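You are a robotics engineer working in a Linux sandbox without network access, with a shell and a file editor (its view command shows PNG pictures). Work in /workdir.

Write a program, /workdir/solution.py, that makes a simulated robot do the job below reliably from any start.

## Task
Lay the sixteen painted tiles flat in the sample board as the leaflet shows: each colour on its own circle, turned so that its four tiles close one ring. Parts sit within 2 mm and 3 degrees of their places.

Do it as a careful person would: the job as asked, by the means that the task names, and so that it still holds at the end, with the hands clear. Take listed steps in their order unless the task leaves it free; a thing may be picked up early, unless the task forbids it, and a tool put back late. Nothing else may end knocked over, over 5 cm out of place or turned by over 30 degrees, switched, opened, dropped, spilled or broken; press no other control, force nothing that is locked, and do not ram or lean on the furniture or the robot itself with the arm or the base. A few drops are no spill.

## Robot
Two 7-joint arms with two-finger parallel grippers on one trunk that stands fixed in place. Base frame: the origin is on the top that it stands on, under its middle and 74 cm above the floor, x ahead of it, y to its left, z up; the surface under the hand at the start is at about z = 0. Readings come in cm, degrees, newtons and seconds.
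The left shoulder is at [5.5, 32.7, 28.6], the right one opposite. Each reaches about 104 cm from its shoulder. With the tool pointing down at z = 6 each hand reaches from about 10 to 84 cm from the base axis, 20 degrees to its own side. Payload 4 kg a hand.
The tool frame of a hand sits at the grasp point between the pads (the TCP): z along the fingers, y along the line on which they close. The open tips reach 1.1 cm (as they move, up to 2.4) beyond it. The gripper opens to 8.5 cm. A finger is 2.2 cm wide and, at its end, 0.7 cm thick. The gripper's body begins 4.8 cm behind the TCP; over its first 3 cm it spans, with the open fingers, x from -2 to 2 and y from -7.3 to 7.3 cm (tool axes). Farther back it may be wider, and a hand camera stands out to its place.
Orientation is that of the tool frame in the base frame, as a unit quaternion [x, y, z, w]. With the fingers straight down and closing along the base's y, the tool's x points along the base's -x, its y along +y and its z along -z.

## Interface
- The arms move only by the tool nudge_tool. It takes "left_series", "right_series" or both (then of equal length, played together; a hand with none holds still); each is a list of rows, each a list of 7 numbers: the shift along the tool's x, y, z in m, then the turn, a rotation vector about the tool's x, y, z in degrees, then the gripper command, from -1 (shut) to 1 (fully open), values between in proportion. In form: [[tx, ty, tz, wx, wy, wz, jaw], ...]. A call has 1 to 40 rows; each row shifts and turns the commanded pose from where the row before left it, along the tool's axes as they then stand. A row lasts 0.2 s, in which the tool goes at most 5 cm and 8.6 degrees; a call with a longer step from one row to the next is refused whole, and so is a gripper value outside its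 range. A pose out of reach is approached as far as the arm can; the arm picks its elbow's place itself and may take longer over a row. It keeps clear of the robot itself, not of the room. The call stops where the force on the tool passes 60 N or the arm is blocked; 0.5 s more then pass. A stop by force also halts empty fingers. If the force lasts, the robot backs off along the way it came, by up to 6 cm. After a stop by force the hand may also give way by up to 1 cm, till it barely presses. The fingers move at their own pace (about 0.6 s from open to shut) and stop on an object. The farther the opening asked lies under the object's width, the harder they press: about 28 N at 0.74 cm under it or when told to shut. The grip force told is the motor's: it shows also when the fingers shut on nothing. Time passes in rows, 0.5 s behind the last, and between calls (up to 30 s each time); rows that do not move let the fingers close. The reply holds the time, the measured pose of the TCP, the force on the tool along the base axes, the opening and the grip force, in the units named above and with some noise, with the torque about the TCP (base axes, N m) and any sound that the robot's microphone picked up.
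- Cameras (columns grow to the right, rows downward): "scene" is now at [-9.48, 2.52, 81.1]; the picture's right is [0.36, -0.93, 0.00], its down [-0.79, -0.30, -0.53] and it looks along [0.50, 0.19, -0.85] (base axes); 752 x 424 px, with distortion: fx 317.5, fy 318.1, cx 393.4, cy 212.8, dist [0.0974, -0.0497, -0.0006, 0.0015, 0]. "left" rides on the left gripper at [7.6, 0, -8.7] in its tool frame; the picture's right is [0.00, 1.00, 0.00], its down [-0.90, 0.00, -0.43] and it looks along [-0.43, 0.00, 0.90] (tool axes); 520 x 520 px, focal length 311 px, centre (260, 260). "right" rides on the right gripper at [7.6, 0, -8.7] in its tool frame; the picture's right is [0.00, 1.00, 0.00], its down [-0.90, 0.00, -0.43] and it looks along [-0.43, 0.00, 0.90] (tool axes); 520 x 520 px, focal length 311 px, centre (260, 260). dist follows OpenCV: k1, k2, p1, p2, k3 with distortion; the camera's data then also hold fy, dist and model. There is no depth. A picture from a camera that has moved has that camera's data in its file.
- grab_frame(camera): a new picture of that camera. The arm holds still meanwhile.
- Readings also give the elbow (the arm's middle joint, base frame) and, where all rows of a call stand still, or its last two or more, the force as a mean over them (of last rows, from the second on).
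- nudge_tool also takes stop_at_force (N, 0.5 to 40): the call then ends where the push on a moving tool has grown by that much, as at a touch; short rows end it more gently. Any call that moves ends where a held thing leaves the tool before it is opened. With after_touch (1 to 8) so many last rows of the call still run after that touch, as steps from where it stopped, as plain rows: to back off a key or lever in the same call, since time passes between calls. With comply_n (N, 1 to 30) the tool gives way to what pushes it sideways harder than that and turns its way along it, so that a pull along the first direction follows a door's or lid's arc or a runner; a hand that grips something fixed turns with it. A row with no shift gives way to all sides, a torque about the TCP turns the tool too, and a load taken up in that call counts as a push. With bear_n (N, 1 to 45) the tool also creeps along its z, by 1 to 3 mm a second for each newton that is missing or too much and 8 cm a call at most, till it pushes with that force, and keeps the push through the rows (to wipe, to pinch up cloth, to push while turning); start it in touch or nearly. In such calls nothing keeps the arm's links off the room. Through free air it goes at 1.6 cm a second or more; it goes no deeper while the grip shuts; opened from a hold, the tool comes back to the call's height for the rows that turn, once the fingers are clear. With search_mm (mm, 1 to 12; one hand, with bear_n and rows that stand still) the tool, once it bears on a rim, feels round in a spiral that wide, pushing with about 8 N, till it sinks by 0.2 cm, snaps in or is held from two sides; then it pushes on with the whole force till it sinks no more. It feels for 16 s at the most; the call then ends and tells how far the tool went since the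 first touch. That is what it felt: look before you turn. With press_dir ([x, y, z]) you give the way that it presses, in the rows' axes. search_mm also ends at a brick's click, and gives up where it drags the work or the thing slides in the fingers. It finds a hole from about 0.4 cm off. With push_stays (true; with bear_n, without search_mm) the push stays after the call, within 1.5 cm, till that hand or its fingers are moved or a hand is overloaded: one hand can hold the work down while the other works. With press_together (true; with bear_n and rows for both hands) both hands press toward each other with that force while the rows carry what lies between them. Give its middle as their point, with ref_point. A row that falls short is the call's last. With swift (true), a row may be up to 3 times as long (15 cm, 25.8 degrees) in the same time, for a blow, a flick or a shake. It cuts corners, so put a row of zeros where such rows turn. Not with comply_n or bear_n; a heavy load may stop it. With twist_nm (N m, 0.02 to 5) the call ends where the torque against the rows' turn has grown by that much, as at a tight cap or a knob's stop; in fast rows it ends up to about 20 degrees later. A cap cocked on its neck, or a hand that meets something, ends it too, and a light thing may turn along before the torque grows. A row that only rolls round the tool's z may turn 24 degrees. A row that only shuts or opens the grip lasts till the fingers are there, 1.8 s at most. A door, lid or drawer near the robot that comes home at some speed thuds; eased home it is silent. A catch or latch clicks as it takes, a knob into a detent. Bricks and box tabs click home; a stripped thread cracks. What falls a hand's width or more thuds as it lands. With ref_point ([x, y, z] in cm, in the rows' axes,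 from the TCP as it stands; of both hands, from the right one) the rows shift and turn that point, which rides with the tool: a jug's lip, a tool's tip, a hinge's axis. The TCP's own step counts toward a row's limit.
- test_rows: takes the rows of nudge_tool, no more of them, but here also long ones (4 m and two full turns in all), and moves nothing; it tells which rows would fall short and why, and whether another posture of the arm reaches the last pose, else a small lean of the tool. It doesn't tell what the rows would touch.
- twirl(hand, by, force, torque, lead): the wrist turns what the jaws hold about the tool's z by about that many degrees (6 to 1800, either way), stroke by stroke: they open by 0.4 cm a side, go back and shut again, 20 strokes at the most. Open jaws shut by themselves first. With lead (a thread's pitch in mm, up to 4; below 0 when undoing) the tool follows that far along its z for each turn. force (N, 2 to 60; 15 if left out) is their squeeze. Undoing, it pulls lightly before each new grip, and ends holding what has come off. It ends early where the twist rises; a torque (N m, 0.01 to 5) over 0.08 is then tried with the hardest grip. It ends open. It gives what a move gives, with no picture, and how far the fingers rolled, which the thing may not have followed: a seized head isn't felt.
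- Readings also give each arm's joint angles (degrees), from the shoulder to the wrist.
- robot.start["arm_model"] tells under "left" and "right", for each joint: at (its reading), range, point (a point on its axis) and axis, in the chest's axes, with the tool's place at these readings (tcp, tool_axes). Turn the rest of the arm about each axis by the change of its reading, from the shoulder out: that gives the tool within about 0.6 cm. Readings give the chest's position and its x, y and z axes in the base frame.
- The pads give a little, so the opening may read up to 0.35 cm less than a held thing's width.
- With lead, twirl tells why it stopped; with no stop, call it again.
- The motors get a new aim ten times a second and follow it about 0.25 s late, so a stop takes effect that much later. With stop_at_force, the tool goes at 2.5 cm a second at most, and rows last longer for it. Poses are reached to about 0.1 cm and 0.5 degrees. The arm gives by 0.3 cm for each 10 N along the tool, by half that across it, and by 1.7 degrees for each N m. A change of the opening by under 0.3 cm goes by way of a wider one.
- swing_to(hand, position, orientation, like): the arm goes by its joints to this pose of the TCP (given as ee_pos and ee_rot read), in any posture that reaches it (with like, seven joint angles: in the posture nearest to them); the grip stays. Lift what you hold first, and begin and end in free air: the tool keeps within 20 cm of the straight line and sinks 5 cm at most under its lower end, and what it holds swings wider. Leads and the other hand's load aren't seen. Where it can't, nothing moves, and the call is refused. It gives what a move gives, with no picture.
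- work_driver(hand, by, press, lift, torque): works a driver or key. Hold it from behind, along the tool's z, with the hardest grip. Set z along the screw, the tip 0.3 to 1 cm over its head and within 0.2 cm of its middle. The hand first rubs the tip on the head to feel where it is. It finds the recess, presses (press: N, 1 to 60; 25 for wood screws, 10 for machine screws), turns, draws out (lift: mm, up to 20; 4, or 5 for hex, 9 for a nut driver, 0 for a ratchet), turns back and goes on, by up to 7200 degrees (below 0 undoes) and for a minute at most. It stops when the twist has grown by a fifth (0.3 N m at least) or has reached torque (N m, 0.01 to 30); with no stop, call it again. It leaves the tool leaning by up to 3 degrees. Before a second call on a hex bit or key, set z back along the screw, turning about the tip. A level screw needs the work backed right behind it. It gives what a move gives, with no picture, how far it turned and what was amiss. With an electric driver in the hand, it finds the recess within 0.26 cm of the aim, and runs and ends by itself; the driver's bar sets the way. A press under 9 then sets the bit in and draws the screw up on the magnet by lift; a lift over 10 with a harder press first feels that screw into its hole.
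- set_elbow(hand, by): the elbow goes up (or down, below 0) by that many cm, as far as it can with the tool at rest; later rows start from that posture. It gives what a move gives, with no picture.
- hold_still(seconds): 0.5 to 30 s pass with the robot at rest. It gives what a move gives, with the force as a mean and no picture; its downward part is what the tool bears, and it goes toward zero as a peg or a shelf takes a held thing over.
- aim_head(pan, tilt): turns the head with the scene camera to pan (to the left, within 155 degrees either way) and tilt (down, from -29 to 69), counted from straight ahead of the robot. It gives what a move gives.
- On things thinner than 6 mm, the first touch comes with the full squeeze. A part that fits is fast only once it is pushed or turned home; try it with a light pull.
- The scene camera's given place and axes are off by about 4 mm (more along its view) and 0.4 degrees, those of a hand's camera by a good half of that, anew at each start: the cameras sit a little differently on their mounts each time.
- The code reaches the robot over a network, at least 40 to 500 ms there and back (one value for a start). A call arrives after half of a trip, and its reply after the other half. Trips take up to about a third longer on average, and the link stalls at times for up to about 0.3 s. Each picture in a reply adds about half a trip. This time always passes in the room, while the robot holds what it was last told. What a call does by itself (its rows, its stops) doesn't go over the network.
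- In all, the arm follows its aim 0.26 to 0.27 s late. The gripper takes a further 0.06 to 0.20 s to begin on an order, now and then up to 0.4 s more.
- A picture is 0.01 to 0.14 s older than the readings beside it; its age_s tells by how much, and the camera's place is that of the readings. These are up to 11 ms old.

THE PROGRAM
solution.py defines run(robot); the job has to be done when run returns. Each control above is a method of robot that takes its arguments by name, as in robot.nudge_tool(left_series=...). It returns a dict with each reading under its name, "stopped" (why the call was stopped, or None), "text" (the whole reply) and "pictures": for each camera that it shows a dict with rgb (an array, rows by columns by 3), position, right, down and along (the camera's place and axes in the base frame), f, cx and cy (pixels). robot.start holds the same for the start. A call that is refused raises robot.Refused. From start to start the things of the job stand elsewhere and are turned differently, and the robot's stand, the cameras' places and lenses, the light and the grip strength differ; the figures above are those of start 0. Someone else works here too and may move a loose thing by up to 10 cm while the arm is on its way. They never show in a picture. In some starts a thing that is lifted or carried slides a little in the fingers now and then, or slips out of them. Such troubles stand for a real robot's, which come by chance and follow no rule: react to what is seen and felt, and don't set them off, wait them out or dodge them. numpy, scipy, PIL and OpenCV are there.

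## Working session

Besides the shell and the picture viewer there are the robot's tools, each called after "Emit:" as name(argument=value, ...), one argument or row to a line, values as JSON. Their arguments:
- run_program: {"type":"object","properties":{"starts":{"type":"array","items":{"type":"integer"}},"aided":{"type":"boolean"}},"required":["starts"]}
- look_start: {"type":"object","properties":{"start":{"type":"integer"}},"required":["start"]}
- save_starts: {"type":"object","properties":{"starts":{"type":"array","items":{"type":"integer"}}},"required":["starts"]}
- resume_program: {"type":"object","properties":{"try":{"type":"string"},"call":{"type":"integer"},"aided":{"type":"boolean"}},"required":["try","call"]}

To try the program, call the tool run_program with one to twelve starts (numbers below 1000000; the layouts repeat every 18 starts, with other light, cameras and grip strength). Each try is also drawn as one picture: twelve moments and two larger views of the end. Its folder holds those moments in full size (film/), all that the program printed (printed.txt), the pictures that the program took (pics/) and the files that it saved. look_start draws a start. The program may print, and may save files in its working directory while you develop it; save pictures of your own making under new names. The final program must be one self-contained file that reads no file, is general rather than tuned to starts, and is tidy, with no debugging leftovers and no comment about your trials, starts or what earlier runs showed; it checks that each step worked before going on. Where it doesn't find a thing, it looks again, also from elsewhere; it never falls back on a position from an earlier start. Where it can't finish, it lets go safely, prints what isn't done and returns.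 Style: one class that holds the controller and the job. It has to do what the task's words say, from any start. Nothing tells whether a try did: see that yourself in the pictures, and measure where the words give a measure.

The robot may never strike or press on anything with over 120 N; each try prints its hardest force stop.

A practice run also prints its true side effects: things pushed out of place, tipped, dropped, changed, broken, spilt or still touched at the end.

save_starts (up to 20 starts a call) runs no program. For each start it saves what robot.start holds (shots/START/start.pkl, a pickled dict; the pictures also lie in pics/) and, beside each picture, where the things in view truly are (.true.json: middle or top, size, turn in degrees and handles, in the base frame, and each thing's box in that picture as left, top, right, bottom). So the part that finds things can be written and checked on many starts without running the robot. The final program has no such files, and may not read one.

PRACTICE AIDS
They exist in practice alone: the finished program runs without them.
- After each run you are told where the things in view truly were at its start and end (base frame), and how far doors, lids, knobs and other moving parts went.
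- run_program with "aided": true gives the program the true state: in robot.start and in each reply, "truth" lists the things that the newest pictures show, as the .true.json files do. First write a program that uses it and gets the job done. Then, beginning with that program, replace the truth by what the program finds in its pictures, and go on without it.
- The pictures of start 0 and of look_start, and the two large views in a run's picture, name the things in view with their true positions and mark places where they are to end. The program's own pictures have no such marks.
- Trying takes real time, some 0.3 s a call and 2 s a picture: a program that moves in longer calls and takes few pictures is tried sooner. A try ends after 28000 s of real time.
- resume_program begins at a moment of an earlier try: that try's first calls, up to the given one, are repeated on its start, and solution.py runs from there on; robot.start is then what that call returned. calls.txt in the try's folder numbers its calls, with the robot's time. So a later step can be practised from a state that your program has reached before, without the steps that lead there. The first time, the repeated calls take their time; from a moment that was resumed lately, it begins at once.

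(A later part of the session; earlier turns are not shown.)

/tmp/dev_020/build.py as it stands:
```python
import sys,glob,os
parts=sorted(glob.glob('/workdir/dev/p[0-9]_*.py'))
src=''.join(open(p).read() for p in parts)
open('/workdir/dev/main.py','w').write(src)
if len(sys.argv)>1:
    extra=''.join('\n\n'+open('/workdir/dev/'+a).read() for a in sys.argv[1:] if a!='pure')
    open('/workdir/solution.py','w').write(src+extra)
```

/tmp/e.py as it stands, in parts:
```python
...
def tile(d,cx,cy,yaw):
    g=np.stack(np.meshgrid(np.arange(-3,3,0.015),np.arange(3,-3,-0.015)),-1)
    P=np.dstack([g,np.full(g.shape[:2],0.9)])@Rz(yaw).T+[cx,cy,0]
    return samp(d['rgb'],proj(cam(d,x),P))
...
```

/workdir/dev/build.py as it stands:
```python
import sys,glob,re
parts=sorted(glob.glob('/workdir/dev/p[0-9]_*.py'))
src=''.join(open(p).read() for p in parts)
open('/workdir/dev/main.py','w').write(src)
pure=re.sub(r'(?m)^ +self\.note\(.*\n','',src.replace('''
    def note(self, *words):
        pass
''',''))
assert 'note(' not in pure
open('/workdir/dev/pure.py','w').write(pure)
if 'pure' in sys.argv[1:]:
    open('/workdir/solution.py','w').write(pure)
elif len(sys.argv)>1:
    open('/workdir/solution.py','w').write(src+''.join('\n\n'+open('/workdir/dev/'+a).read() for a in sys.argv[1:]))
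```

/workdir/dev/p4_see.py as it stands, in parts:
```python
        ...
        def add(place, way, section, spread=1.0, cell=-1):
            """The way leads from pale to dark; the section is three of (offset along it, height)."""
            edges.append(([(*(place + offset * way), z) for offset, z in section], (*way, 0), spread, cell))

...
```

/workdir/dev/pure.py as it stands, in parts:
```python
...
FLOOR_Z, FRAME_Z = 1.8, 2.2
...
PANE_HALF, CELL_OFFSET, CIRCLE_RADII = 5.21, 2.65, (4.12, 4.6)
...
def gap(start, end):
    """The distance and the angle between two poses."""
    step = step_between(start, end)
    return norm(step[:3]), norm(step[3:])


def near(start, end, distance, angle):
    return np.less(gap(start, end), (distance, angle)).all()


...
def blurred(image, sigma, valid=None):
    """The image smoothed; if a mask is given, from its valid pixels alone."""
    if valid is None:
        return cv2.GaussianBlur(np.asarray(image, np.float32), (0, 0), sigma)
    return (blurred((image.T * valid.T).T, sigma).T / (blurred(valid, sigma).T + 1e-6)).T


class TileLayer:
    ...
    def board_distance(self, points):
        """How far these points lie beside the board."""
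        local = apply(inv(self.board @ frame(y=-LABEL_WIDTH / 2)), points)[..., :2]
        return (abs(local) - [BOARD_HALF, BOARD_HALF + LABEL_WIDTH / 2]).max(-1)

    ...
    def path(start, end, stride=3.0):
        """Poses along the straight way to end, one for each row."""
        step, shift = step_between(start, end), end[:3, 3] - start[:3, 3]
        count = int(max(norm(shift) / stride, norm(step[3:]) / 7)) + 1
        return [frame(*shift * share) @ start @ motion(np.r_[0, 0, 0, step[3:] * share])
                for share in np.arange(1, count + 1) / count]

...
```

```bash
cd /workdir/dev; cat p4_see.py
```

```text
    # ------------------------------------------------------------------ pictures

    @staticmethod
    def camera_pose(picture):
        pose = frame(*picture["position"])
        axes = np.transpose([picture["right"], picture["down"], picture["along"]])
        pose[:3, :3] = Rotation.from_matrix(axes).as_matrix()
        return pose

    def view(self, picture, arm=None, tool=None):
        """A picture with its camera, and with a mask of where the robot does not block it.

        With a tool pose, the camera is put where the hand would hold it then."""
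        given = self.camera_pose(picture) if tool is None else tool @ arm.mount
        view = Record(rgb=np.asarray(picture["rgb"], np.float32), given=given, pose=self.head_error @ given,
                      tool=None, focal=np.array([picture["f"], picture.get("fy", picture["f"])]),
                      centre=np.array([picture["cx"], picture["cy"]]) - 0.5,
                      lens=np.array(picture.get("dist", np.zeros(5))))
        view.open = np.ones(view.rgb.shape[:2], np.uint8)
        if arm:
            view.pose, view.tool = given @ motion(arm.mount_error), given @ inv(arm.mount)
            width = self.now[arm.name + "_grip_width"]
            tip, half = np.interp(width, *TIP_REACH), width / 2
            self.hide(view, view.tool, lattice([-4, 3.9], [-4, 4], [-7.6]))
            for side in (-1, 1):
                finger = lattice([-1.2, 1.2], side * (half + np.array([-0.03, 0.9])), [tip + 0.1, tip - 4])
                joints = lattice([-2.0, 2.0], side * (half + np.array([-0.4, 3.6])), [tip - 3.6, -6.5])
                self.hide(view, view.tool, finger)
                self.hide(view, view.tool, joints)
        centres, radii = self.robot_balls(without=arm)
        for centre, radius in zip(apply(inv(view.pose), centres), radii):
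            if centre[2] > radius:
                self.hide(view, view.pose, centre + 1.1 * radius * circle(range(0, 360, 30))
                          @ np.linalg.svd(centre[None])[2][[1, 2, 0]])
        return view

    def photo(self, arm=None):
        """A new view from a hand's camera, or else from the head's."""
        camera = arm.name if arm else "scene"
        return self.view(self.robot.grab_frame(camera=camera)["pictures"][camera], arm)

    @staticmethod
    def project(view, points):
        local = (points - view.pose[:3, 3]) @ view.pose[:3, :3]
        flat = local[..., :2] / np.maximum(local[..., 2:], 0.1)
        if view.lens.any():
            square = np.minimum((flat ** 2).sum(-1, keepdims=True), 2.0)
            flat = flat * (1 + view.lens[0] * square + view.lens[1] * square ** 2)
        return flat * view.focal + view.centre

    def sample(self, view, image, points):
        """What an image of this view holds at these points; zero outside it."""
        pixels = self.project(view, points).clip(-1e4, 1e4).astype(np.float32)
        return cv2.remap(image, pixels if pixels.ndim == 3 else pixels[:, None], None, cv2.INTER_LINEAR).reshape(
            points.shape[:-1] + image.shape[2:])

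    def hide(self, view, pose, corners, mask=None):
        """Strike the part of a convex body that is before the camera from the view's mask, or another."""
        corners = apply(inv(view.pose) @ pose, corners.reshape(-1, 3))
        ahead, behind = corners[corners[:, 2] > 0.5], corners[corners[:, 2] <= 0.5]
        cuts = [a + (b - a) * (a[2] - 0.5) / (a[2] - b[2]) for a in ahead for b in behind]
        if len(ahead):
            pixels = self.project(view, apply(view.pose, [*ahead, *cuts]))
            cv2.fillConvexPoly(view.open if mask is None else mask, cv2.convexHull(np.int32(pixels.round())), 0)

    def mask(self, view, tiles=(), board=False):
        """The view's mask without the leaflet, the held tile and these other things."""
        mask = view.open.copy()
        if self.leaflet is not None:
            ends = LEAFLET_LENGTH / 2 + 0.5
            self.hide(view, self.leaflet, np.array([(x, *p) for x in (-ends, ends) for p in LEAFLET_PROFILE]), mask)
        if board:
            self.hide(view, self.board, lattice([-13.4, 13.4], [-15, 13.4], [0, 2.7]), mask)
        if self.held and view.tool is not None:
            tiles = [*tiles, view.tool @ self.held.pose]
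        for pose in tiles:
            self.hide(view, pose, lattice([-2.7, 2.7], [-2.7, 2.7], [0.05, -TILE_HEIGHT]), mask)
        return mask

    @staticmethod
    def tints(view):
        light = np.log(blurred(view.rgb, 0.8) + 6)
        return np.dstack([light[..., 1] - light[..., 0], light[..., 2] - light[..., 1]])

    def table_share(self, view):
        """For each pixel 1 if it has the colour of the table on which the robot stands."""
        tints = self.tints(view)
        if self.table_tint is None:
            around = circle(range(-90, 91, 3)) * np.arange(8, 22)[:, None, None]
            self.table_tint = np.median(self.sample(view, tints, around)[self.sample(view, view.open, around) > 0], 0)
        return (norm(tints - self.table_tint, axis=2) < 0.5 * norm(self.table_tint)).astype(np.float32)

    @staticmethod
    def best_match(images, patterns, turns, scale):
        """For each pixel the best sum of the patterns' fits over these turns, and that turn."""
        half = len(patterns[0]) // 2
        images = [np.pad(np.float32(image), half) for image in images]
        scores = np.array([sum(cv2.matchTemplate(
            image, cv2.warpAffine(np.float32(pattern), cv2.getRotationMatrix2D((half, half), turn, 1), pattern.shape),
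            cv2.TM_CCORR) for image, pattern in zip(images, patterns)) for turn in turns])
        return scores.max(0) / scale, np.asarray(turns)[scores.argmax(0)]

    # ------------------------------------------------------------------ the table and the leaflet

    def find_table(self, views):
        """Find the table's outline."""
        points = lattice(np.arange(-100, 150.0), np.arange(-150, 150.0), [0])
        seen = sum(self.sample(view, self.table_share(view) * view.open, points) > 0.5 for view in views)
        seen = cv2.morphologyEx(np.uint8(seen > 0), cv2.MORPH_OPEN, np.ones((3, 3), np.uint8))
        _, labels, stats, _ = cv2.connectedComponentsWithStats(seen)
        top = (seen > 0) & (stats[labels, cv2.CC_STAT_AREA] > 150)
        if not top.any():
            raise RuntimeError("the table is not in sight")
        middle, size, yaw = cv2.minAreaRect(points[top, :2].astype(np.float32))
        self.table = Record(pose=frame(*middle, 0, yaw), half=np.array(size) / 2 + 0.5)

    def find_walls(self, elbow_room):
        """Bounds for the arms, in the table's axes: walls may stand right at its edges, unless an arm is out there."""
        to_table, (centres, radii) = inv(self.table.pose), self.robot_balls()
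        shoulders, self.walls = apply(to_table, [arm.shoulder for arm in self.arms])[:, :2], []
        for side in (-1, 1):
            inside = np.maximum(self.table.half - 1.7, (side * shoulders).max(0) + elbow_room)
            taken = (side * apply(to_table, centres)[:, :2] + radii[:, None])[len(MAST_BALLS):].max(0)
            self.walls.append(side * np.where(taken > self.table.half + 6, taken + MARGIN, inside))

    def on_table(self, points, rim=0.0):
        return (abs(apply(inv(self.table.pose), points)[..., :2]) < self.table.half - rim).all(-1)

    def table_plan(self, height):
        """Points 0.5 cm apart over the whole table."""
        reach = abs(self.table.pose[:2, :2]) @ self.table.half
        return lattice(*(np.arange(m - r, m + r, 0.5) for m, r in zip(self.table.pose[:2, 3], reach)), [height])

    def find_board_from_afar(self, view):
        """The board's rough pose, by its dark frame and pale panes, or None."""
        points = self.table_plan(FRAME_Z)
        known = self.sample(view, view.open, points) * self.on_table(points)
        other = 1 - self.sample(view, self.table_share(view), points)
        light = self.sample(view, view.rgb.mean(2), points)
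        dark = np.clip(2 - 1.6 * light / np.median(light[known * (1 - other) > 0.5]), 0, 1) * other

        local = lattice(np.arange(-21, 21.1, 0.5), np.arange(-21, 21.1, 0.5), [0])[..., :2]
        rim = (abs(local + [0, LABEL_WIDTH / 2]) - [BOARD_HALF, BOARD_HALF + LABEL_WIDTH / 2]).max(-1)
        pane = abs(abs(local) - PANES[1]).max(-1) < PANE_HALF
        bars = (abs(local).max(-1) < BOARD_HALF) & ~pane
        outline = np.float32((rim < 0) & (rim > -2)) - ((rim > 0) & (rim < 2))
        score, turn = self.best_match([known * (other - 0.5), known * dark],
                                      [outline / abs(outline).sum(), bars / bars.sum() - pane / pane.sum()],
                                      range(0, 360, 3), 1.0)
        best = np.unravel_index(score.argmax(), score.shape)
        self.note("board score", score[best])
        return frame(*points[best][:2], 0, turn[best]) if score[best] > 0.45 else None

    def find_leaflet(self, view):
        """Find the leaflet by its long, pale lower edge and the table that it covers; if hidden, it keeps its place."""
        points = self.table_plan(0)
        possible = self.on_table(points) & (self.board_distance(points) > 0.5)
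        known = self.sample(view, view.open, points) * self.on_table(points, 1.5) * possible
        table = known * self.sample(view, self.table_share(view), points)
        light = self.sample(view, view.rgb.mean(2), points)
        pale = (known - table) * (light > 0.8 * np.median(light[table > 0.5]))

        local = lattice(np.arange(-26, 26.1, 0.5), np.arange(-26, 26.1, 0.5), [0])
        along, depth = abs(local[..., 0]) <= LEAFLET_LENGTH / 2, local[..., 1]
        front, back, stand = (along & (depth > a) & (depth < b) for a, b in ((-1.6, 0), (0, 1.6), (1.6, 15)))
        edge = (front / front.sum() - back / back.sum()) / 2
        score, turn = self.best_match([table - pale, possible - table], [edge, stand / stand.sum()],
                                      np.arange(0, 360, 1.5), 1.0)
        needed = 1.45
        if self.leaflet is not None:
            shift = norm(points - self.leaflet[:3, 3], axis=2)
            score, needed = score * (shift < 20), 0.15 + score[shift < 1.5].max(initial=needed)
        best = np.unravel_index(score.argmax(), score.shape)
        self.note("leaflet score", score[best], needed, points[best], turn[best])
        if score[best] > needed:
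            self.leaflet = frame(*points[best], turn[best])

    # ------------------------------------------------------------------ the board

    @staticmethod
    def outline_board():
        """Points on the board's edges, and on the rings of the tiles once they are laid."""
        paper, face, edges = FLOOR_Z + 0.03, FLOOR_Z + TILE_HEIGHT, []

        def add(place, way, section, spread=1.0, cell=-1):
            """The way leads from pale to dark; the section is three of (offset along it, height)."""
            edges.append(([(*(place + offset * way), z) for offset, z in section], (*way, 0), spread, cell))

        for quarter in range(4):
            out, along = frame(yaw=90 * quarter)[:2, :2].T
            for number, pane in enumerate(PANES):
                for way in circle(90 * quarter + np.arange(10, 81, 7))[:, :2]:
                    add(pane + CIRCLE_RADII[0] * way, way, [(0, paper)] * 3)
                    add(pane + CIRCLE_RADII[1] * way, -way, [(0, paper)] * 3)
                    add(pane + 0.27 * (out + along) + 4.72 * way, -way, [(0, face)] * 3, 2.0, 4 * number + quarter)
                for offset in np.outer([-1, 1], np.arange(0.8, 4.5, 0.45)).ravel():
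                    add(pane + PANE_HALF * out + offset * along, out, [(0, paper), (0, FRAME_Z - 0.17), (0.12, FRAME_Z)])
            half, top = (BOARD_HALF + LABEL_WIDTH, FLOOR_Z) if quarter == 3 else (BOARD_HALF, FRAME_Z)
            for offset in np.arange(-11.5, 11.6, 0.5):
                add(half * out + offset * along, -out, [(0.1, 0), (0.1, top - 0.1), (0.2, top)], 2.5)
        sections, ways, spreads, cells = map(np.array, zip(*edges))
        return Record(sections=sections, ways=ways, spreads=spreads, cells=cells, outer=sections[:, 0, 2] == 0)

    def trace_board(self, view, board, reach):
        """Look for the board's edges within reach of where they should be."""
        edges, eye = self.outlines, apply(inv(board), view.pose[:3, 3])
        shadows = eye + (edges.sections - eye) * eye[2] / (eye[2] - edges.sections[..., 2:])
        row, offsets = np.arange(len(shadows)), np.linspace(-reach, reach, 33)
        points = edges.sections[row, (shadows * edges.ways[:, None]).sum(2).argmin(1)]
        lines = apply(board, points[:, None] + offsets[:, None] * edges.ways[:, None])
        loose, filled = [tile.pose for tile in self.tiles], [i for i, cell in enumerate(self.cells) if cell.filled]
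        visible = (self.sample(view, self.mask(view, loose + self.laid()), lines).all(1) & (edges.cells < 0)
                   | self.sample(view, self.mask(view, loose), lines).all(1) & np.isin(edges.cells, filled))

        colours = self.sample(view, view.rgb, lines) + 8
        pale = np.where(edges.outer[:, None], 1.5 * np.log(colours[..., 1] / colours[..., 0]),
                        colours.min(2) / colours.min(2).max(1, keepdims=True))
        fall = -np.gradient(cv2.GaussianBlur(pale, (9, 1), 1.5, borderType=cv2.BORDER_REPLICATE), axis=1)
        peak = fall[:, 1:-1].argmax(1) + 1
        before, top, after = (fall[row, peak + shift] for shift in (-1, 0, 1))
        offset = offsets[peak] + np.clip((before - after) / (before - 2 * top + after - 1e-9), -1, 1) * reach / 32
        found = visible & (pale[row, (peak - 8).clip(0)] - pale[row, (peak + 8).clip(0, 32)] > 0.15) & (top >= after)
        sights = apply(inv(view.pose) @ board, points + offset[:, None] * edges.ways)[found]
        return Record(points=points[found], ways=edges.ways[found], sights=sights, inner=~edges.outer[found],
                      spreads=edges.spreads[found] * (0.02 + norm(sights, axis=1) / view.focal[0]),
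                      expected=(visible & ~edges.outer).sum())

    def fit_board(self, views, board, reaches, arm=None):
        """Fit the board's pose to the views; with an arm, its camera's mounting as well.

        Gives the pose and the share of the visible edge points that agree with it."""
        for reach in reaches:
            traces = [self.trace_board(view, board, reach) for view in views]

            def misfit(change):
                errors = [change[:3] * [1, 1, 0.2], change[3:] * 2]
                to_board = inv(board @ frame(change[0], change[1], 0, change[2]))
                for view, trace in zip(views, traces):
                    camera = to_board @ (view.given @ motion(change[3:]) if arm else view.pose)
                    eye, rays = camera[:3, 3], trace.sights @ camera[:3, :3].T
                    hits = eye + rays * ((trace.points[:, 2] - eye[2]) / rays[:, 2])[:, None]
                    errors.append(((hits - trace.points) * trace.ways).sum(1) / trace.spreads)
                return np.concatenate(errors)

            fit = least_squares(misfit, np.r_[0, 0, 0, arm.mount_error if arm else []], loss="soft_l1", f_scale=0.3)
            board = board @ frame(fit.x[0], fit.x[1], 0, fit.x[2])
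            if arm:
                arm.mount_error = fit.x[3:]
                for view in views:
                    view.pose = view.given @ motion(arm.mount_error)
        agreeing = (abs(fit.fun[len(fit.x):]) < 1)[np.concatenate([trace.inner for trace in traces])].sum()
        self.note("board fit", board[:2, 3], yaw_of(board), agreeing, sum(t.expected for t in traces), np.median(abs(fit.fun)))
        return board, (agreeing + 3) / (sum(trace.expected for trace in traces) + 3)

    def read_circles(self, view):
        """Give each cell the colour of the circle in its pane."""
        arcs, likeness = circle([angle for angle in range(0, 360, 5) if 15 < angle % 90 < 75]), []
        for pane in PANES:
            middle = self.board @ frame(*pane, FLOOR_Z)
            ink, paper = (apply(middle, radius * arcs) for radius in (np.mean(CIRCLE_RADII), 3.0))
            seen = self.sample(view, view.open, ink) * self.sample(view, view.open, paper) > 0
            ratio = self.sample(view, view.rgb, ink)[seen] / self.sample(view, view.rgb, paper)[seen]
            likeness.append(self.ink_likeness(1 - np.median(ratio, 0)) if seen.sum() > 4 else np.zeros(4))
        colours = [list(INKS)[i] for i in linear_sum_assignment(np.array(likeness), maximize=True)[1]]
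        self.cells = [Record(colour=colour, filled=False, presses=0,
                             pose=frame(*pane, FLOOR_Z + TILE_HEIGHT, turn) @ frame(CELL_OFFSET, CELL_OFFSET))
                      for colour, pane in zip(colours, PANES) for turn in (0, 90, 180, 270)]

    # ------------------------------------------------------------------ the tiles

    @staticmethod
    def paint_ornament():
        """A tile's face as points, and how dark the paint is at each."""
        points = lattice(np.arange(-37, 38) / 16, np.arange(-37, 38) / 16, [0])
        places = points[..., :2] + TILE_WIDTH / 2
        radius = norm(places - 0.12, axis=2)

        def cover(depth):
            return np.clip(depth / 0.08 + 0.5, 0, 1)

        ink = np.maximum(0.41 * cover(radius - 3.95), cover(radius - 4.12)) * cover(4.72 - radius)
        for darkness, half_width, course in STROKES:
            if len(course) > 1:
                spline = make_interp_spline(np.linspace(0, 1, len(course)), course, k=min(3, len(course) - 1))
                course = spline(np.linspace(0, 1, 80))
            ink = np.maximum(ink, darkness * cover(half_width - cKDTree(course).query(places)[0]))
        return Record(points=points, ink=np.maximum(ink, ink.T).astype(np.float32),
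                      band=abs(radius - 4.42) < 0.18)

    @staticmethod
    def ink_likeness(absorbed):
        inks = np.array(list(INKS.values()))
        return inks @ absorbed / norm(inks, axis=1) / (norm(absorbed) + 1e-6)

    def fit_tile(self, view, pose, mask, level=False):
        """Fit the ornament to a tile near this pose, or give None.  A level tile keeps its height."""
        face, eye = self.ornament, view.pose[:3, 3]
        grain, step = norm(pose[:3, 3] - eye) / view.focal[0], np.zeros(6)
        for stage, blur in enumerate([0.28] * 3 + [0.18] * 3 + [0.11] * 2 + [0.06] * 3):
            seen = self.sample(view, mask, apply(pose, face.points)) > 0
            if seen.mean() < 0.55:
                return None
            # Only the detail is compared, so that shade and gloss do not count.
            fine, wide = 16 * max(blur, 0.6 * grain), 16 * (0.25 + 2 * blur)
            light = np.log(self.sample(view, view.rgb, apply(pose, face.points)) + 20)
            detail = (blurred(light, fine, seen) - blurred(light, wide, seen))[seen]
            ink = blurred(face.ink, np.hypot(fine, 10 * grain), seen) - blurred(face.ink, wide, seen)
            slope = ink[seen] @ detail / (ink[seen] @ ink[seen])
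            shown = detail @ slope / (slope @ slope + 1e-9)
            if slope.min() > -0.05 or (match := np.corrcoef(shown, ink[seen])[0, 1]) < (0.55 if stage > 2 else 0.15):
                return None

            # How the ornament would slide over the tile's plane if the tile shifted or turned.
            points = face.points[seen]
            rays = points - apply(inv(pose), eye)
            slide = 16 * np.stack(np.gradient(ink), -1)[seen]
            slide = np.c_[slide, -(slide * rays[:, :2]).sum(1) / rays[:, 2]]
            moves = np.c_[slide, np.radians(np.cross(points, slide))]
            moves[:, 2:5] *= stage > 2 and not level
            terms = np.c_[-moves, ink[seen, None] * (points + [0, 0, 1])]
            trust = np.ones(len(shown))
            for _ in range(2):
                weighted = terms.T * trust
                change = np.linalg.solve(weighted @ terms + np.diag([.3] * 3 + [.003] * 6), weighted @ shown)
                trust = 1 / (1 + ((shown - terms @ change) / 0.15) ** 2)
            damping = np.where(step * change[:6] < 0, 0.5, 1)
            step = damping * np.clip(change[:6], [-.5] * 3 + [-8] * 3, [.5] * 3 + [8] * 3)
            pose = pose @ motion(step)
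        if match < 0.72 or (seen & face.band).sum() < 50:
            return None
        absorbed = 1 - np.exp(np.median(light[seen & face.band], 0) - np.median(light[seen & (face.ink < 0.01)], 0))
        return Record(pose=pose, colour=list(INKS)[self.ink_likeness(absorbed).argmax()], match=match, grain=grain)

    def tile_planes(self, eye):
        """Where a tile's face may be, as a pose and half sizes: on the table, on the board, leaning on it."""
        planes = [(frame(*eye[:2], TILE_HEIGHT), (42, 42)), (raised(self.board, FRAME_Z + TILE_HEIGHT), (17, 18))]
        for quarter, slope in product(range(4), (25, 45)):
            edge = frame(yaw=90 * quarter) @ frame(BOARD_HALF + LABEL_WIDTH * (quarter == 3), 0, FRAME_Z, pitch=slope)
            planes.append((self.board @ edge @ frame(1.5, 0, TILE_HEIGHT), (5, 18)))
        return planes

    def find_tiles(self, view):
        """The tiles in a hand's view, except those that are laid."""
        mask, eye = self.mask(view), view.pose[:3, 3]
        light = blurred(view.rgb[..., 1] + view.rgb.min(2), max(0.5, 0.1 * view.focal[0] / eye[2]))
        disc = np.float32(norm(lattice(range(-9, 10), range(-9, 10), [0]), axis=2) <= 9.3)
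        pattern = blurred(self.ornament.ink, 3.5)[1::4, 1::4]
        pattern = (np.average(pattern, weights=disc) - pattern) * disc
        laid, found = self.laid(), []
        for plane, halves in self.tile_planes(eye):
            local = lattice(*(np.arange(-half, half, 0.25) for half in halves), [0])
            points = apply(plane, local)
            plan = blurred(self.sample(view, light, points), 0.7)
            mean, square = (self.best_match([image], [disc], [0], disc.sum())[0] for image in (plan, plan ** 2))
            spread = np.sqrt(np.maximum(square - mean ** 2, (0.04 * mean + 1) ** 2) * disc.sum())
            score, turn = self.best_match([plan], [pattern], range(0, 360, 12), spread * norm(pattern))
            if tilt_of(plane) > 1:
                mask = self.mask(view, laid + [tile.pose for tile in found])
            score *= self.sample(view, mask, points) * (abs(local[..., :2]) < np.subtract(halves, 2.5)).all(-1)
            score *= self.on_table(points, -3) & (norm(points - eye, axis=2) < 55)
            score *= (self.board_distance(points) > 1.5) | (plane[2, 3] > TILE_HEIGHT)
            peaks = np.argwhere((score > 0.5) & (score == cv2.dilate(score, np.ones((13, 13)))))
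            for peak in sorted(map(tuple, peaks), key=lambda at: -score[at])[:30]:
                guess = plane @ frame(*local[peak], turn[peak])
                known = laid + [tile.pose for tile in found]
                if any(gap(guess, tile.pose)[0] < 3 for tile in found) or any(near(guess, pose, 0.9, 15) for pose in laid):
                    continue
                tile = self.measure_tile(view, guess, mask)
                if tile and not any(near(tile.pose, pose, 0.7, 15) for pose in known):
                    found.append(tile)
        return found

    def measure_tile(self, view, guess, mask):
        """Fit a loose tile: flat on the table, unless the picture clearly shows it otherwise."""
        free = self.fit_tile(view, guess, mask)
        eye, rough = view.pose[:3, 3], free.pose if free else guess
        place = eye + (rough[:3, 3] - eye) * (eye[2] - TILE_HEIGHT) / (eye[2] - rough[2, 3])
        flat = self.fit_tile(view, frame(*place, yaw_of(rough)), mask, level=True)
        propped = free and (rough[2, 3] > TILE_HEIGHT + 0.25 or tilt_of(rough) > 7)
        if flat and self.board_distance(place) > 2 and not (propped and 1 - flat.match > 1.5 * (1 - free.match) + 0.01):
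            return flat
        return free if free and 0.3 < rough[2, 3] < 5 and tilt_of(rough) < 60 else None

    def note(self, *words):
        pass
```

```bash
cd /workdir/dev; cat p6_look.py p7_job.py; cat debug.py
```

```text
    # ------------------------------------------------------------------ keeping track of things

    def take_stock(self):
        """With the arms out of the way, find the board and the leaflet, and where tiles may lie."""
        for arm in sorted(self.arms, key=lambda arm: arm is not self.arm):
            self.work_with(arm)
            self.park()
        views = []
        for pan, tilt in ((0, 62), (30, 55), (-30, 55)):
            self.now = self.robot.aim_head(pan=pan, tilt=tilt)
            views.append(self.photo())
            self.find_table(views)
            self.find_walls(elbow_room=7.0)
            board = self.find_board_from_afar(views[-1])
            if board is not None:
                self.board = board
                self.find_leaflet(views[-1])
                if self.leaflet is not None:
                    break
        else:
            raise RuntimeError("the board or the leaflet is not in sight")

        points = self.table_plan(TILE_HEIGHT)
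        known = self.sample(views[-1], self.mask(views[-1], board=True), points)
        other = np.uint8(known * (self.sample(views[-1], self.table_share(views[-1]), points) < 0.5))
        doubt = 0.002 + 0.03 * (1 - known) * (self.board_distance(points) > 0) + blurred(cv2.erode(other, np.ones((5, 5))), 1)
        room = self.on_table(points, 2.5) & (self.leaflet_distance(points) > 2)
        self.spots, self.doubt = (grid[::4, ::4][room[::4, ::4]] for grid in (points, doubt))
        self.tiles = []
        self.layer = max(self.arms, key=self.ease_of_laying)
        for arm in sorted(self.arms, key=lambda arm: arm is self.layer):
            self.measure_board(arm)
        self.correct_head(views[-1])

    def correct_head(self, view):
        """Make the head's view agree with the board as the hands have measured it."""
        seen, share = self.fit_board([view], self.board, (2.0, 1.0, 0.6))
        if share > 0.7 and near(seen, self.board, 1.8, 2):
            shift = frame(*(self.board - seen)[:2, 3])
            self.head_error, self.leaflet = shift @ self.head_error, shift @ self.leaflet

    def ease_of_laying(self, arm):
        tools = [self.board @ frame(*1.4 * pane, FLOOR_Z + TILE_HEIGHT) @ self.grip(quarter, 0, PLAIN)
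                 for pane, quarter in product(PANES, range(4))]
        return np.bincount(self.clear_postures(arm, tools, working=True)[1] // 4, minlength=4).min()

    @staticmethod
    def viewpoint(arm, target, yaw, lean, distance):
        """The tool's pose at which its camera looks at the target."""
        camera = frame(yaw=yaw, pitch=lean) @ DOWN @ arm.mount
        camera[:3, 3] = target - distance * camera[:3, 2]
        return camera @ inv(arm.mount)

    def look_from(self, arm, tools):
        """Take a picture with the tool at the handiest of these poses; None if none is in reach."""
        postures = self.clear_postures(arm, tools)[0]
        if not len(postures):
            return None
        self.work_with(arm)
        costs = self.effort(arm, postures) + 20 / self.clearance(arm, postures).clip(MARGIN, 5)
        return self.photo(arm) if self.travel(postures[costs.argmin()]) else None

    def measure_board(self, arm):
        """Measure the board from far, near and several sides, which also tells how the hand's camera sits."""
        views = []
        for lean, distance in ((25, 30), (0, 20), (40, 20), (10, 27)):
            tools = [self.viewpoint(arm, self.board[:3, 3], yaw, lean, distance) for yaw in range(0, 360, 10)]
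            view = self.look_from(arm, [tool for tool in tools if all(gap(tool, seen.tool)[1] > 55 for seen in views)])
            if view:
                views.append(view)
        if len(views) < 2 and arm is not self.layer:
            return
        if not views:
            raise RuntimeError("the board is out of reach")
        before, (board, share) = arm.mount_error, self.fit_board(views, self.board, (2.0, 1.0, 0.6))
        board, share = self.fit_board(views, board, (0.6, 0.4, 0.25, 0.25), arm)
        if share < 0.7:
            arm.mount_error = before
            raise RuntimeError("the board is not where it seemed to be")
        self.board = board
        if not self.cells and arm is self.layer:
            self.read_circles(views[0])
        for view in views:
            self.notice(view)

    def coverage(self, view):
        """For each spot, the chance that this view shows a tile that lies there."""
        sights = self.spots - view.pose[:3, 3]
        visible = self.sample(view, self.mask(view), self.spots[:, None] + 3 * circle(range(0, 360, 45))).mean(1)
        close = (norm(sights, axis=1) < 46) & (norm(sights[:, :2], axis=1) < -1.1 * sights[:, 2])
        return close * np.interp(visible, (0.5, 0.9, 1), (0, 0.5, 0.97)) * np.where(self.board_distance(self.spots) < 4, 0.7, 1)

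    def suspect(self, place, spread=7.0):
        """Note that a tile lies somewhere near a place."""
        self.doubt += np.exp(-0.5 * (norm(self.spots - place, axis=1) / spread) ** 2) * 3 / spread ** 2

    def notice(self, view):
        """Bring what is known of the tiles up to date with a hand's view."""
        found, coverage = self.find_tiles(view), self.coverage(view)
        self.doubt *= 1 - coverage
        for tile in list(self.tiles):
            place = tile.pose[:3, 3]
            again = [new for new in found if norm(new.pose[:3, 3] - place) < 2.5]
            if again and again[0].grain > 1.3 * tile.grain and near(again[0].pose, tile.pose, 0.8, 8):
                found = [new for new in found if new is not again[0]]
            elif again or coverage[norm(self.spots - place, axis=1).argmin()] > 0.6:
                self.forget(tile, spread=None if again else 7)
        for tile in found:
            cell = self.cell_under(tile)
            if cell and self.is_seated(tile, cell):
                cell.filled = True
            else:
                self.tiles.append(tile)
        self.note("tiles", len(self.tiles), "laid", len(self.laid()), [(t.colour, t.pose[:3, 3], yaw_of(t.pose), t.match) for t in found])

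    def forget(self, tile, spread=None):
        self.tiles = [other for other in self.tiles if other is not tile]
        if spread:
            self.suspect(tile.pose[:3, 3], spread)

    def cell_under(self, tile):
        """The empty cell of its colour that a tile lies in or nearly in, or None."""
        return next((cell for cell in self.empty_cells(tile.colour)
                     if near(self.board @ cell.pose, tile.pose, 1.2, 20)), None)

    def is_seated(self, tile, cell):
        """Whether a close view shows the tile flat in the cell.  One that was pressed home gets more slack."""
        error = step_between(self.board @ cell.pose, tile.pose)
        self.note("seat", error, tile.grain, tile.match)
        errors = norm(error[:2]) / 0.13, max(error[2] / 0.08, -error[2] / 0.16), norm(error[3:5]) / 1.6, abs(error[5]) / 1.8
        return tile.grain < 0.08 and max(errors) < 1 + 0.2 * min(cell.presses, 2)

    def look_around(self):
        """Take the picture that is likeliest to show a tile that is not yet known."""
        best, choice = 0, None
        targets = self.spots[self.random.choice(len(self.spots), 70, p=self.doubt / self.doubt.sum())]
        for arm in self.arms:
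            tools = [self.viewpoint(arm, target, *self.random.uniform((0, 0, 26), (360, 65, 38))) for target in targets]
            postures, index = self.clear_postures(arm, tools)
            for i in np.unique(index):
                view = self.view(self.robot.start["pictures"][arm.name], arm, tools[i])
                worth = self.doubt @ self.coverage(view) / (8 + self.effort(arm, postures[index == i]).min())
                if worth > best:
                    best, choice = worth, (arm, [tools[i]])
        if choice and (view := self.look_from(*choice)):
            self.notice(view)
        self.doubt = self.doubt * 0.9 + 0.1 * self.doubt.mean()

    def find_missing_tiles(self):
        for _ in range(14):
            colours = [tile.colour for tile in self.tiles]
            if all(colours.count(colour) >= len(self.empty_cells(colour)) for colour in INKS):
                break
            self.look_around()

    # ------------------------------------------------------------------ handling a tile

    def check_board(self, view):
        """Follow the board in a close view of it."""
        board, share = self.fit_board([view], self.board, (0.5, 0.25, 0.2))
        if share < 0.45:
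            raise RuntimeError("the board has been moved")
        self.board = board

    def approach(self, move):
        """Look at the move's tile from close by; tell whether the move can be made as the tile lies now."""
        self.work_with(move.arm)
        self.set_opening(move.opening)
        if not self.travel(move.posture):
            return False
        self.notice(self.photo(self.arm))
        move.tile = next((tile for tile in self.tiles
                          if tile.colour == move.tile.colour and near(tile.pose, move.tile.pose, 1.2, 8)), None)
        if not move.tile:
            return False
        stations = self.stations(move)
        postures = self.clear_postures(self.arm, stations[0], working=True, margin=move.margin)[0]
        return (len(postures) > 0 and self.room_to_take(move) > -0.03
                and self.can_glide([stations[0], *self.path_through(stations)]))

    def straddle(self, move):
        """Bring the open fingers down round the tile; if they land on something, back off and look again."""
        above = self.arm.aim
        self.lead_to(self.stations(move)[0])
        self.note("straddle", self.now[self.arm.name + "_contact_force"])
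        if self.now[self.arm.name + "_contact_force"][2] < 3.5 * self.setbacks:
            return True
        print(f"The fingers touched something at the {move.tile.colour} tile; looking again.")
        self.lift(1.5)
        self.lead_to(above)
        self.notice(self.photo(self.arm))
        return False

    def carry(self, move):
        """Grip the tile and carry it to above its goal."""
        take, lifted, over, _ = self.stations(move)
        self.forget(move.tile)
        self.held = Record(pose=inv(move.grip), origin=lifted)
        stop = self.set_opening(GRIP) or self.glide(self.path(take, lifted, 1.2))
        if stop:
            raise RuntimeError(f"lifting the {move.tile.colour} tile was stopped: {stop}")
        self.lead_to(over)

    def set_down(self, height):
        """Lower the held tile to the table, by feel over this last height."""
        onto_table = raised(self.arm.aim, TILE_HEIGHT - 0.2 - (self.arm.aim @ self.held.pose)[2, 3])
        if self.arm.aim[2, 3] > onto_table[2, 3] + height:
            self.glide(self.path(self.arm.aim, raised(onto_table, height), 1.0))
        self.glide(self.path(self.arm.aim, onto_table, 0.12), stop_at_force=4)

    def release(self):
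        """Open the fingers and back off, straight up at first."""
        self.suspect((self.arm.aim @ self.held.pose)[:3, 3] * [1, 1, 0], 3 if self.holding() else 7)
        self.set_opening(WIDE if self.now[self.arm.name + "_grip_width"] > OPEN - 0.6 else OPEN)
        self.held, away = None, self.backed_off(self.arm.aim)
        self.lift(1.5)
        with suppress(RuntimeError):
            self.lead_to(away)

    def lay(self, cell):
        """Set the held tile into the cell, going by a picture that shows them both."""
        view = self.photo(self.arm)
        self.check_board(view)
        tile = self.fit_tile(view, view.tool @ self.held.pose, view.open)
        if not tile:
            raise RuntimeError("the tile in the fingers is not to be made out")
        self.note("in hand", step_between(self.held.pose, inv(view.tool) @ tile.pose), tile.match, self.now[self.arm.name + "_grip_width"])
        self.held.pose = inv(view.tool) @ tile.pose
        seated = self.board @ cell.pose @ inv(self.held.pose)
        height = max(0.06, 0.08 - self.finger_room(seated, OPEN, self.laid()))
        self.lead_to(raised(seated, max(height, FRAME_Z - FLOOR_Z) + 0.4))
        self.note("poised", step_between(self.board @ cell.pose, self.tool_pose(self.arm) @ self.held.pose))
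        self.lead_to(raised(seated, height))
        self.note("lowered", height, step_between(self.board @ cell.pose, self.tool_pose(self.arm) @ self.held.pose), self.now[self.arm.name + "_contact_force"])

    def press_home(self, tile):
        """Look closely at a tile that lies askew in its cell, and slide it in under the finger tips."""
        cell, reach = self.cell_under(tile), frame(z=-TIP_REACH[1][0])
        cell.presses += 1
        self.work_with(self.layer)
        self.set_opening(OPEN)
        view = self.look_from(self.arm, [frame(*tile.pose[:3, 3] + [0, 0, 6.5], yaw_of(self.board) + yaw) @ DOWN @ reach
                                         for yaw in range(0, 360, 30)])
        if not view:
            return
        self.check_board(view)
        self.notice(view)
        tile = next((tile for tile in self.tiles if self.cell_under(tile) is cell), None)
        if not tile:
            return
        above, goal = self.arm.aim, self.board @ cell.pose
        touch = frame(*tile.pose[:3, 3], yaw_of(above @ DOWN)) @ DOWN @ reach
        turn = wrapped(yaw_of(goal) - yaw_of(tile.pose))
        home = frame(*goal[:2, 3], tile.pose[2, 3], yaw_of(above @ DOWN) + turn) @ DOWN @ reach
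        self.set_opening(SHUT)
        self.lead_to(raised(touch, 0.25))
        self.arm.aim = touch
        self.glide([touch] * 6 + self.path(touch, home, 0.1)
                   + [frame(*0.15 * point) @ home for point in circle(range(0, 361, 45))] + [home] * 2, bear_n=5)
        self.note("pressed", step_between(home, self.tool_pose(self.arm)), self.now[self.arm.name + "_contact_force"])
        self.forget(tile, spread=2)
        self.lift(1.5)
        self.arm.opening = OPEN
        self.glide(self.path(self.arm.aim, above) + [above] * 3)
        self.notice(self.photo(self.arm))

    def move_tile(self, move):
        """Carry out a move, and look where the tile has ended up."""
        self.note("move", move.arm.name, move.tile.colour, move.tile.pose[:3, 3], yaw_of(move.tile.pose), "to", move.goal[:3, 3], "lean", tilt_of(move.grip), "skew", yaw_of(move.skew), move.cost, move.posture)
        self.setbacks += 1
        if not (self.approach(move) and self.straddle(move)):
            return
        try:
            self.carry(move)
            if move.cell:
                self.lay(move.cell)
            else:
                self.set_down(1.2)
            self.setbacks = 0
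        except RuntimeError:
            self.now = self.robot.hold_still(seconds=1)
            if not self.held or self.holding():
                raise
            print(f"The {move.tile.colour} tile is not in the fingers; looking for it.")
            self.lift(1.5)
        self.release()
        view = self.photo(self.arm)
        if move.cell and not self.setbacks:
            self.check_board(view)
        self.notice(view)

    def let_go(self):
        """Bring a held tile back to where it was taken, and raise the hand."""
        if self.held:
            with suppress(RuntimeError):
                self.lift(max(0.0, CARRY_Z - (self.arm.aim @ self.held.pose)[2, 3]))
                self.lead_to(self.held.origin)
            if self.holding():
                self.set_down(CARRY_Z)
            self.release()
        elif self.arm.aim[2, 3] < 8:
            self.lift(7)

    # ------------------------------------------------------------------ the job

    def raise_hands(self):
        """Lift both hands straight up, clear of all that stands on the table."""
        for arm in self.arms:
            self.arm = arm
            self.lift(max(0.0, 46 - arm.aim[2, 3]))
        self.now = self.robot.aim_head(pan=0, tilt=62)
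        self.find_table([self.photo()])
        self.find_walls(elbow_room=7.9)     # enough to pass upright on the way to parking

    def lay_colour(self, colour):
        for _ in range(30):
            self.find_missing_tiles()
            if not self.empty_cells(colour):
                return
            self.find_leaflet(self.photo())
            askew = [tile for tile in self.tiles
                     if tile.colour == colour and (cell := self.cell_under(tile)) and cell.presses < 4]
            if askew:
                self.press_home(askew[0])
            elif move := self.plan_next(colour):
                self.move_tile(move)
            else:
                for arm in self.arms:
                    arm.shunned.clear()
                raise RuntimeError(f"no {colour} tile is within sight and reach")
        raise RuntimeError(f"the {colour} tiles do not go into place")

    def inspect(self, colour):
        """Look at a finished ring again; a tile that is not seen to be seated counts as loose."""
        cells = [cell for cell in self.cells if cell.colour == colour]
        middle = apply(self.board, np.mean([cell.pose[:3, 3] for cell in cells], 0))
        view = self.look_from(self.layer, [self.viewpoint(self.layer, middle, yaw, lean, 19)
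                                           for yaw, lean in product(range(0, 360, 15), (10, 25))])
        if view:
            self.check_board(view)
            for cell in cells:
                cell.filled, cell.presses = False, min(cell.presses, 2)
            self.notice(view)
            for cell in self.empty_cells(colour):
                self.suspect((self.board @ cell.pose)[:3, 3], 2)

    def lay_all(self):
        self.take_stock()
        for colour in INKS:
            self.lay_colour(colour)
        for colour in INKS:
            self.inspect(colour)
            self.lay_colour(colour)
        self.park()

    def work(self):
        """Do the job; after any trouble let go, take stock afresh and go on from there."""
        for _ in range(ATTEMPTS):
            try:
                self.let_go()
                if self.table is None:
                    self.raise_hands()
                self.lay_all()
                print("All sixteen tiles are laid.")
                return
            except (RuntimeError, self.robot.Refused) as trouble:
                print(f"Trouble: {trouble}.")
        with suppress(RuntimeError, self.robot.Refused):
            self.let_go()
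            if self.table:
                self.park()
        missing = [f"{len(self.empty_cells(colour)) if self.cells else 4} {colour}" for colour in INKS]
        print(f"Not done; tiles that are not laid: {', '.join(missing)}.")


def run(robot):
    TileLayer(robot).work()
import time, pickle
np.set_printoptions(suppress=True, precision=2, linewidth=220)
def fmt(w):
    if isinstance(w, (float, np.floating)): return f"{w:.3f}"
    if isinstance(w, (list, tuple)): return "[" + " ".join(fmt(x) for x in w) + "]"
    return str(w)
class Debug(TileLayer):
    calls = 0
    def note(self, *words):
        print(f"{self.now['clock']:.0f}s/{time.time()-T0:.0f}r/{time.process_time()-P0:.0f}c #{self.calls}", *map(fmt, words), flush=True, file=LOG)
    def command(self, name, aim, **a):
        t=self.now['clock']; stop = super().command(name, aim, **a); self.calls += 1
        if 'leant' in self.now['text']: print('LEANT', self.calls, re.findall(r'.*leant.*', self.now['text'])); self.note('LEANT', re.findall(r'.*leant.*', self.now['text']))
        e = step_between(aim, self.tool_pose(self.arm))
        dq = abs(self.posture(self.arm) - a['like']).max() if 'like' in a else 0
        if VERBOSE or stop or dq > 2: self.note("  ", name, self.arm.name, aim[:3, 3], "err", e, "dq", dq, "dt", self.now['clock']-t, stop, self.now["stopped"], self.now[self.arm.name+'_grip_width'], self.posture(self.arm).round(), "room", self.table and self.clearance(self.arm, self.posture(self.arm)[None], self.board is not None)[0])
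        return stop
    def swing(self, tool, posture):
        ok = super().swing(tool, posture)
        if not ok: self.note("REFUSED", self.arm.name, self.posture(self.arm).round(), posture.round(), tool[:3, 3], self.clearance(self.arm, np.linspace(self.posture(self.arm), posture, 9)))
        return ok
    def can_glide(self, path):
        ok = super().can_glide(path); self.calls += 1
        if not ok: self.note("NOGLIDE", self.robot.test_rows(**{self.arm.name + "_series": self.rows(self.arm.aim, path[:40])})["text"][:300], self.arm.shunned[-1][:3, 3])
        return ok
    def photo(self, arm=None):
        self.calls += 1
        return super().photo(arm)
    def find_missing_tiles(self):
        first = not hasattr(self, 'dumped'); super().find_missing_tiles()
        if first: self.dumped = True; self.dump('survey')
    def dump(self, name):
        pickle.dump(dict(start=self.robot.start, now=self.now, layer=self.layer and self.layer.name, errs=[a.mount_error for a in self.arms],
                         **{k: getattr(self, k) for k in "table table_tint walls leaflet board cells tiles spots doubt".split()}), open(name + '.pkl', 'wb'))
LOG = open("log.txt", "w")
T0, P0, VERBOSE = time.time(), time.process_time(), True
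def run(robot):
    L = Debug(robot)
    try: L.work(); print(len(L.laid()), "laid", round(time.time()-T0), "s real", round(time.process_time()-P0), "s cpu")
    finally: L.dump('end')
```

```bash
cd /workdir/dev; cat ed.py; python3 - <<'E'
import sys; sys.path.insert(0,'/workdir/dev')
def sub(f,a,b):
    s=open(f).read(); assert s.count(a)==1,(f,a,s.count(a)); open(f,'w').write(s.replace(a,b))
sub('p4_see.py','''                    add(pane + PANE_HALF * out + offset * along, out, [(0, paper), (0, FRAME_Z - 0.17), (0.12, FRAME_Z)])
''','''                    add(pane + PANE_HALF * out + offset * along, out,
                        [(0, paper), (0, FRAME_Z - 0.17), (0.12, FRAME_Z)])
''')
sub('p4_see.py','''                known = laid + [tile.pose for tile in found]
                if any(gap(guess, tile.pose)[0] < 3 for tile in found) or any(near(guess, pose, 0.9, 15) for pose in laid):
                    continue
''','''                known = laid + [tile.pose for tile in found]
                if (any(gap(guess, tile.pose)[0] < 3 for tile in found)
                        or any(near(guess, pose, 0.9, 15) for pose in laid)):
                    continue
''')
sub('p6_look.py','''        doubt = 0.002 + 0.03 * (1 - known) * (self.board_distance(points) > 0) + blurred(cv2.erode(other, np.ones((5, 5))), 1)
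''','''        hidden = (1 - known) * (self.board_distance(points) > 0)
        doubt = 0.002 + 0.03 * hidden + blurred(cv2.erode(other, np.ones((5, 5))), 1)
''')
sub('p6_look.py','''        return close * np.interp(visible, (0.5, 0.9, 1), (0, 0.5, 0.97)) * np.where(self.board_distance(self.spots) < 4, 0.7, 1)
''','''        plain = np.where(self.board_distance(self.spots) < 4, 0.7, 1)
        return close * plain * np.interp(visible, (0.5, 0.9, 1), (0, 0.5, 0.97))
''')
sub('p6_look.py','''        errors = norm(error[:2]) / 0.13, max(error[2] / 0.08, -error[2] / 0.16), norm(error[3:5]) / 1.6, abs(error[5]) / 1.8
''','''        errors = (norm(error[:2]) / 0.13, error[2] / 0.08, -error[2] / 0.16,
                  norm(error[3:5]) / 1.6, abs(error[5]) / 1.8)
''')
E
python3 build.py debug.py; awk 'length>120 {print FILENAME": "FNR": "length": "$0}' pure.py; cat fake.py | head -80; ls ../lay
```

```text
def sub(path, old, new):
    path='/workdir/dev/'+path; s=open(path).read(); assert s.count(old)==1,(path,old,s.count(old)); open(path,'w').write(s.replace(old,new))
def between(path,a,b,new):
    path='/workdir/dev/'+path; s=open(path).read(); i=s.index(a); j=s.index(b,i) if b else len(s); open(path,'w').write(s[:i]+new+s[j:])
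"""kinematic stand-in for planning tests: python3 dev/fake.py survey.pkl ..."""
from load import *
import copy
class Refused(Exception): pass
class Fake:
    Refused=Refused
    def __init__(s,d):
        s.start=d['start']; s.d=d; s.K=TileLayer(Record(start=s.start)); s.now=dict(s.start); s.tiles=copy.deepcopy(d['tiles']); s.held=None
        s.arms={a.name:a for a in s.K.arms}; s.cmd={n:a.aim for n,a in s.arms.items()}; s.log=[]
    def setq(s,h,q):
        T=s.K.tools(s.arms[h],q[None])[0]; s.now=dict(s.now); s.now[h+'_joint angles']=q; s.now[h+'_ee_pos']=T[:3,3]; s.now[h+'_ee_rot']=Rotation.from_matrix(T[:3,:3]).as_quat()
        if s.held and s.held[0]==h: s.held[1].pose=T@s.held[2]
        return T
    def nudge_tool(s,left_series=None,right_series=None,stop_at_force=None):
        h='left' if left_series else 'right'; rows=left_series or right_series; assert len(rows)<=40
        for r in rows:
            assert norm(r[:3])<=0.05 and norm(r[3:6])<=8.6 and abs(r[6])<=1,r
            s.cmd[h]=s.cmd[h]@motion(np.array(r[:6])*[100,100,100,1,1,1])
            q=s.K.converge(s.arms[h],np.array(s.now[h+'_joint angles'])[None],s.cmd[h],4)[0][0]; T=s.setq(h,q)
            w=4.25*(r[6]+1)
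            if w<4.5 and not s.held:
                for t in s.tiles:
                    if norm(t.pose[:3,3]-apply(T,[0,0,1.8]))<2.6:
                        rel=inv(T)@t.pose; a=np.degrees(np.arctan2(rel[1,0],rel[1,1])); rel=rel@frame(yaw=-((a+45)%90-45)); s.held=(h,t,rel)
            if w>5.2 and s.held and s.held[0]==h:
                t=s.held[1]; t.pose=frame(*t.pose[:2,3],2.7 if t.pose[2,3]>2 else .9,yaw_of(t.pose)); s.held=None
            s.now[h+'_grip_width']=4.85 if s.held and s.held[0]==h else w
        s.now['clock']+=0.2*len(rows)+0.8; return s.now
    def swing_to(s,hand,position,orientation,like):
        s.now['clock']+=1.2+abs(np.array(like)-s.now[hand+'_joint angles']).max()/15
        s.cmd[hand]=s.setq(hand,np.array(like)); return s.now
    def test_rows(s,**k): return {'text':'every row is in reach'}
    def hold_still(s,seconds): return s.now
    def aim_head(s,pan,tilt): return s.now
    def grab_frame(s,camera):
        p=dict(s.start['pictures'][camera])
        if camera!='scene':
            C=s.K.tools(s.arms[camera],np.array(s.now[camera+'_joint angles'])[None])[0]@s.arms[camera].mount
            p.update(position=C[:3,3],right=C[:3,0],down=C[:3,1],along=C[:3,2])
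        else:
            C=frame(-9.5,0,81,0,62)@np.array([[0,0,1,0],[-1,0,0,0],[0,-1,0,0],[0,0,0,1.]]); p.update(position=C[:3,3],right=C[:3,0],down=C[:3,1],along=C[:3,2])
        return {'pictures':{camera:p}}
class T(TileLayer):
    quiet=True
    def note(s,*w):
        if w[0]=='move':
            s.robot.log.append((w[1],w[6][2]>2,round(w[8]),round(w[10])))
            if not s.quiet: print(round(s.now['clock']),round(time.time()-s.t0),*w)
    def find_table(s,v): s.table=s.robot.d['table']
    def find_board_from_afar(s,v): return s.robot.d['board']
    def find_leaflet(s,v): s.leaflet=s.robot.d['leaflet']
    def table_share(s,v):
        m=np.ones(v.open.shape,np.uint8)
        for t in s.robot.tiles: s.hide(v,t.pose,lattice([-2.5,2.5],[-2.5,2.5],[0]),m)
        return np.float32(m)
    def fit_board(s,views,board,reaches,arm=None): return s.robot.d['board'],1
    def read_circles(s,v): s.cells=[Record(colour=c.colour,pose=c.pose,filled=False,presses=0) for c in s.robot.d['cells']]
    def seen(s,v,t): return Record(pose=t.pose.copy(),colour=t.colour,match=1,grain=norm(t.pose[:3,3]-v.pose[:3,3])/311)
    def fit_tile(s,v,pose,mask,level=False):
        t=min(s.robot.tiles,key=lambda t:gap(t.pose,pose)[0]); return s.seen(v,t) if gap(t.pose,pose)[0]<1 else None
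    def find_tiles(s,v):
        m=s.mask(v); return [s.seen(v,t) for t in s.robot.tiles if norm(t.pose[:3,3]-v.pose[:3,3])<48 and s.sample(v,m,apply(t.pose,s.ornament.points)).mean()>0.8 and not any(near(t.pose,p,.7,15) for p in s.laid())]
if __name__=='__main__':
    for p in [a for a in sys.argv[1:] if a!='-v']:
        R=Fake(pickle.load(open(p,'rb'))); L=T(R); L.quiet='-v' not in sys.argv; L.t0=time.time(); L.work()
        print(p,L.layer.name,len(L.laid()),'laid; sim',round(R.now['clock']),'cpu',round(time.time()-L.t0),'leans',[m[2] for m in R.log if m[1] and m[2]],'fetches',[(m[0],m[2],m[3]) for m in R.log if not m[1]],flush=True)
0.pkl
1.pkl
10.pkl
11.pkl
12.pkl
13.pkl
14.pkl
15.pkl
16.pkl
17.pkl
2.pkl
3.pkl
4.pkl
5.pkl
6.pkl
7.pkl
8.pkl
9.pkl
cases11.pk
cases12.pk
```

```bash
cd /workdir/dev; cat load.py; (OMP_NUM_THREADS=1 timeout 500 python3 fake.py ../lay/2.pkl ../lay/15.pkl > /tmp/f1.txt 2>&1 &) ; OMP_NUM_THREADS=1 timeout 500 python3 fake.py ../lay/12.pkl ../lay/16.pkl > /tmp/f2.txt 2>&1; sleep 20; cat /tmp/f1.txt /tmp/f2.txt
```

```text
import sys,pickle,json,time,glob; sys.path.insert(0,'/workdir/dev')
from main import *
np.set_printoptions(suppress=True,precision=2,linewidth=200)
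def load(path,cls=TileLayer):
    d=pickle.load(open(path,'rb')); L=cls(Record(start=d['start'])); L.now=d['now']
    for k in "table table_tint walls leaflet board cells tiles spots doubt".split(): setattr(L,k,d[k])
    for a,e in zip(L.arms,d['errs']):
        a.mount_error=e; a.aim=L.tool_pose(a)
        if a.name==d['layer']: L.layer=L.arm=a
    L.now=dict(d['start']); L.now.update({a.name+'_joint angles':L.park_posture(a) for a in L.arms}); L.find_walls(7); L.now=d['now']
    for a in L.arms: L.now[a.name+'_joint angles']=np.array(L.now[a.name+'_joint angles'])
    return L
def pic(L,path,width=5.0):
    p=json.load(open(path[:-4]+'.json')); p['rgb']=cv2.imread(path)[:,:,::-1].copy()
    arm=next((a for a in L.arms if a.name in path.split('/')[-1]),None)
    if arm:
        L.now=dict(L.now); L.now[arm.name+'_grip_width']=width
        for a in L.arms: L.now[a.name+'_joint angles']=L.park_posture(a)
    return L.view(p,arm)
All sixteen tiles are laid.
../lay/2.pkl right 16 laid; sim 970 cpu 50 leans [15, 15, 30] fetches [('left', 0, 0), ('left', 0, 0), ('left', 15, 0), ('left', 45, 0), ('left', 0, 0), ('left', 15, 0), ('left', 45, 0)]
All sixteen tiles are laid.
../lay/12.pkl right 16 laid; sim 735 cpu 20 leans [15, 30, 15, 15, 15] fetches [('right', 30, 0), ('left', 15, 0), ('right', 30, 0)]
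All sixteen tiles are laid.
../lay/16.pkl right 16 laid; sim 706 cpu 23 leans [15, 15, 15, 15] fetches [('left', 30, 0), ('right', 0, 0), ('left', 0, 0), ('right', 45, 0)]
```

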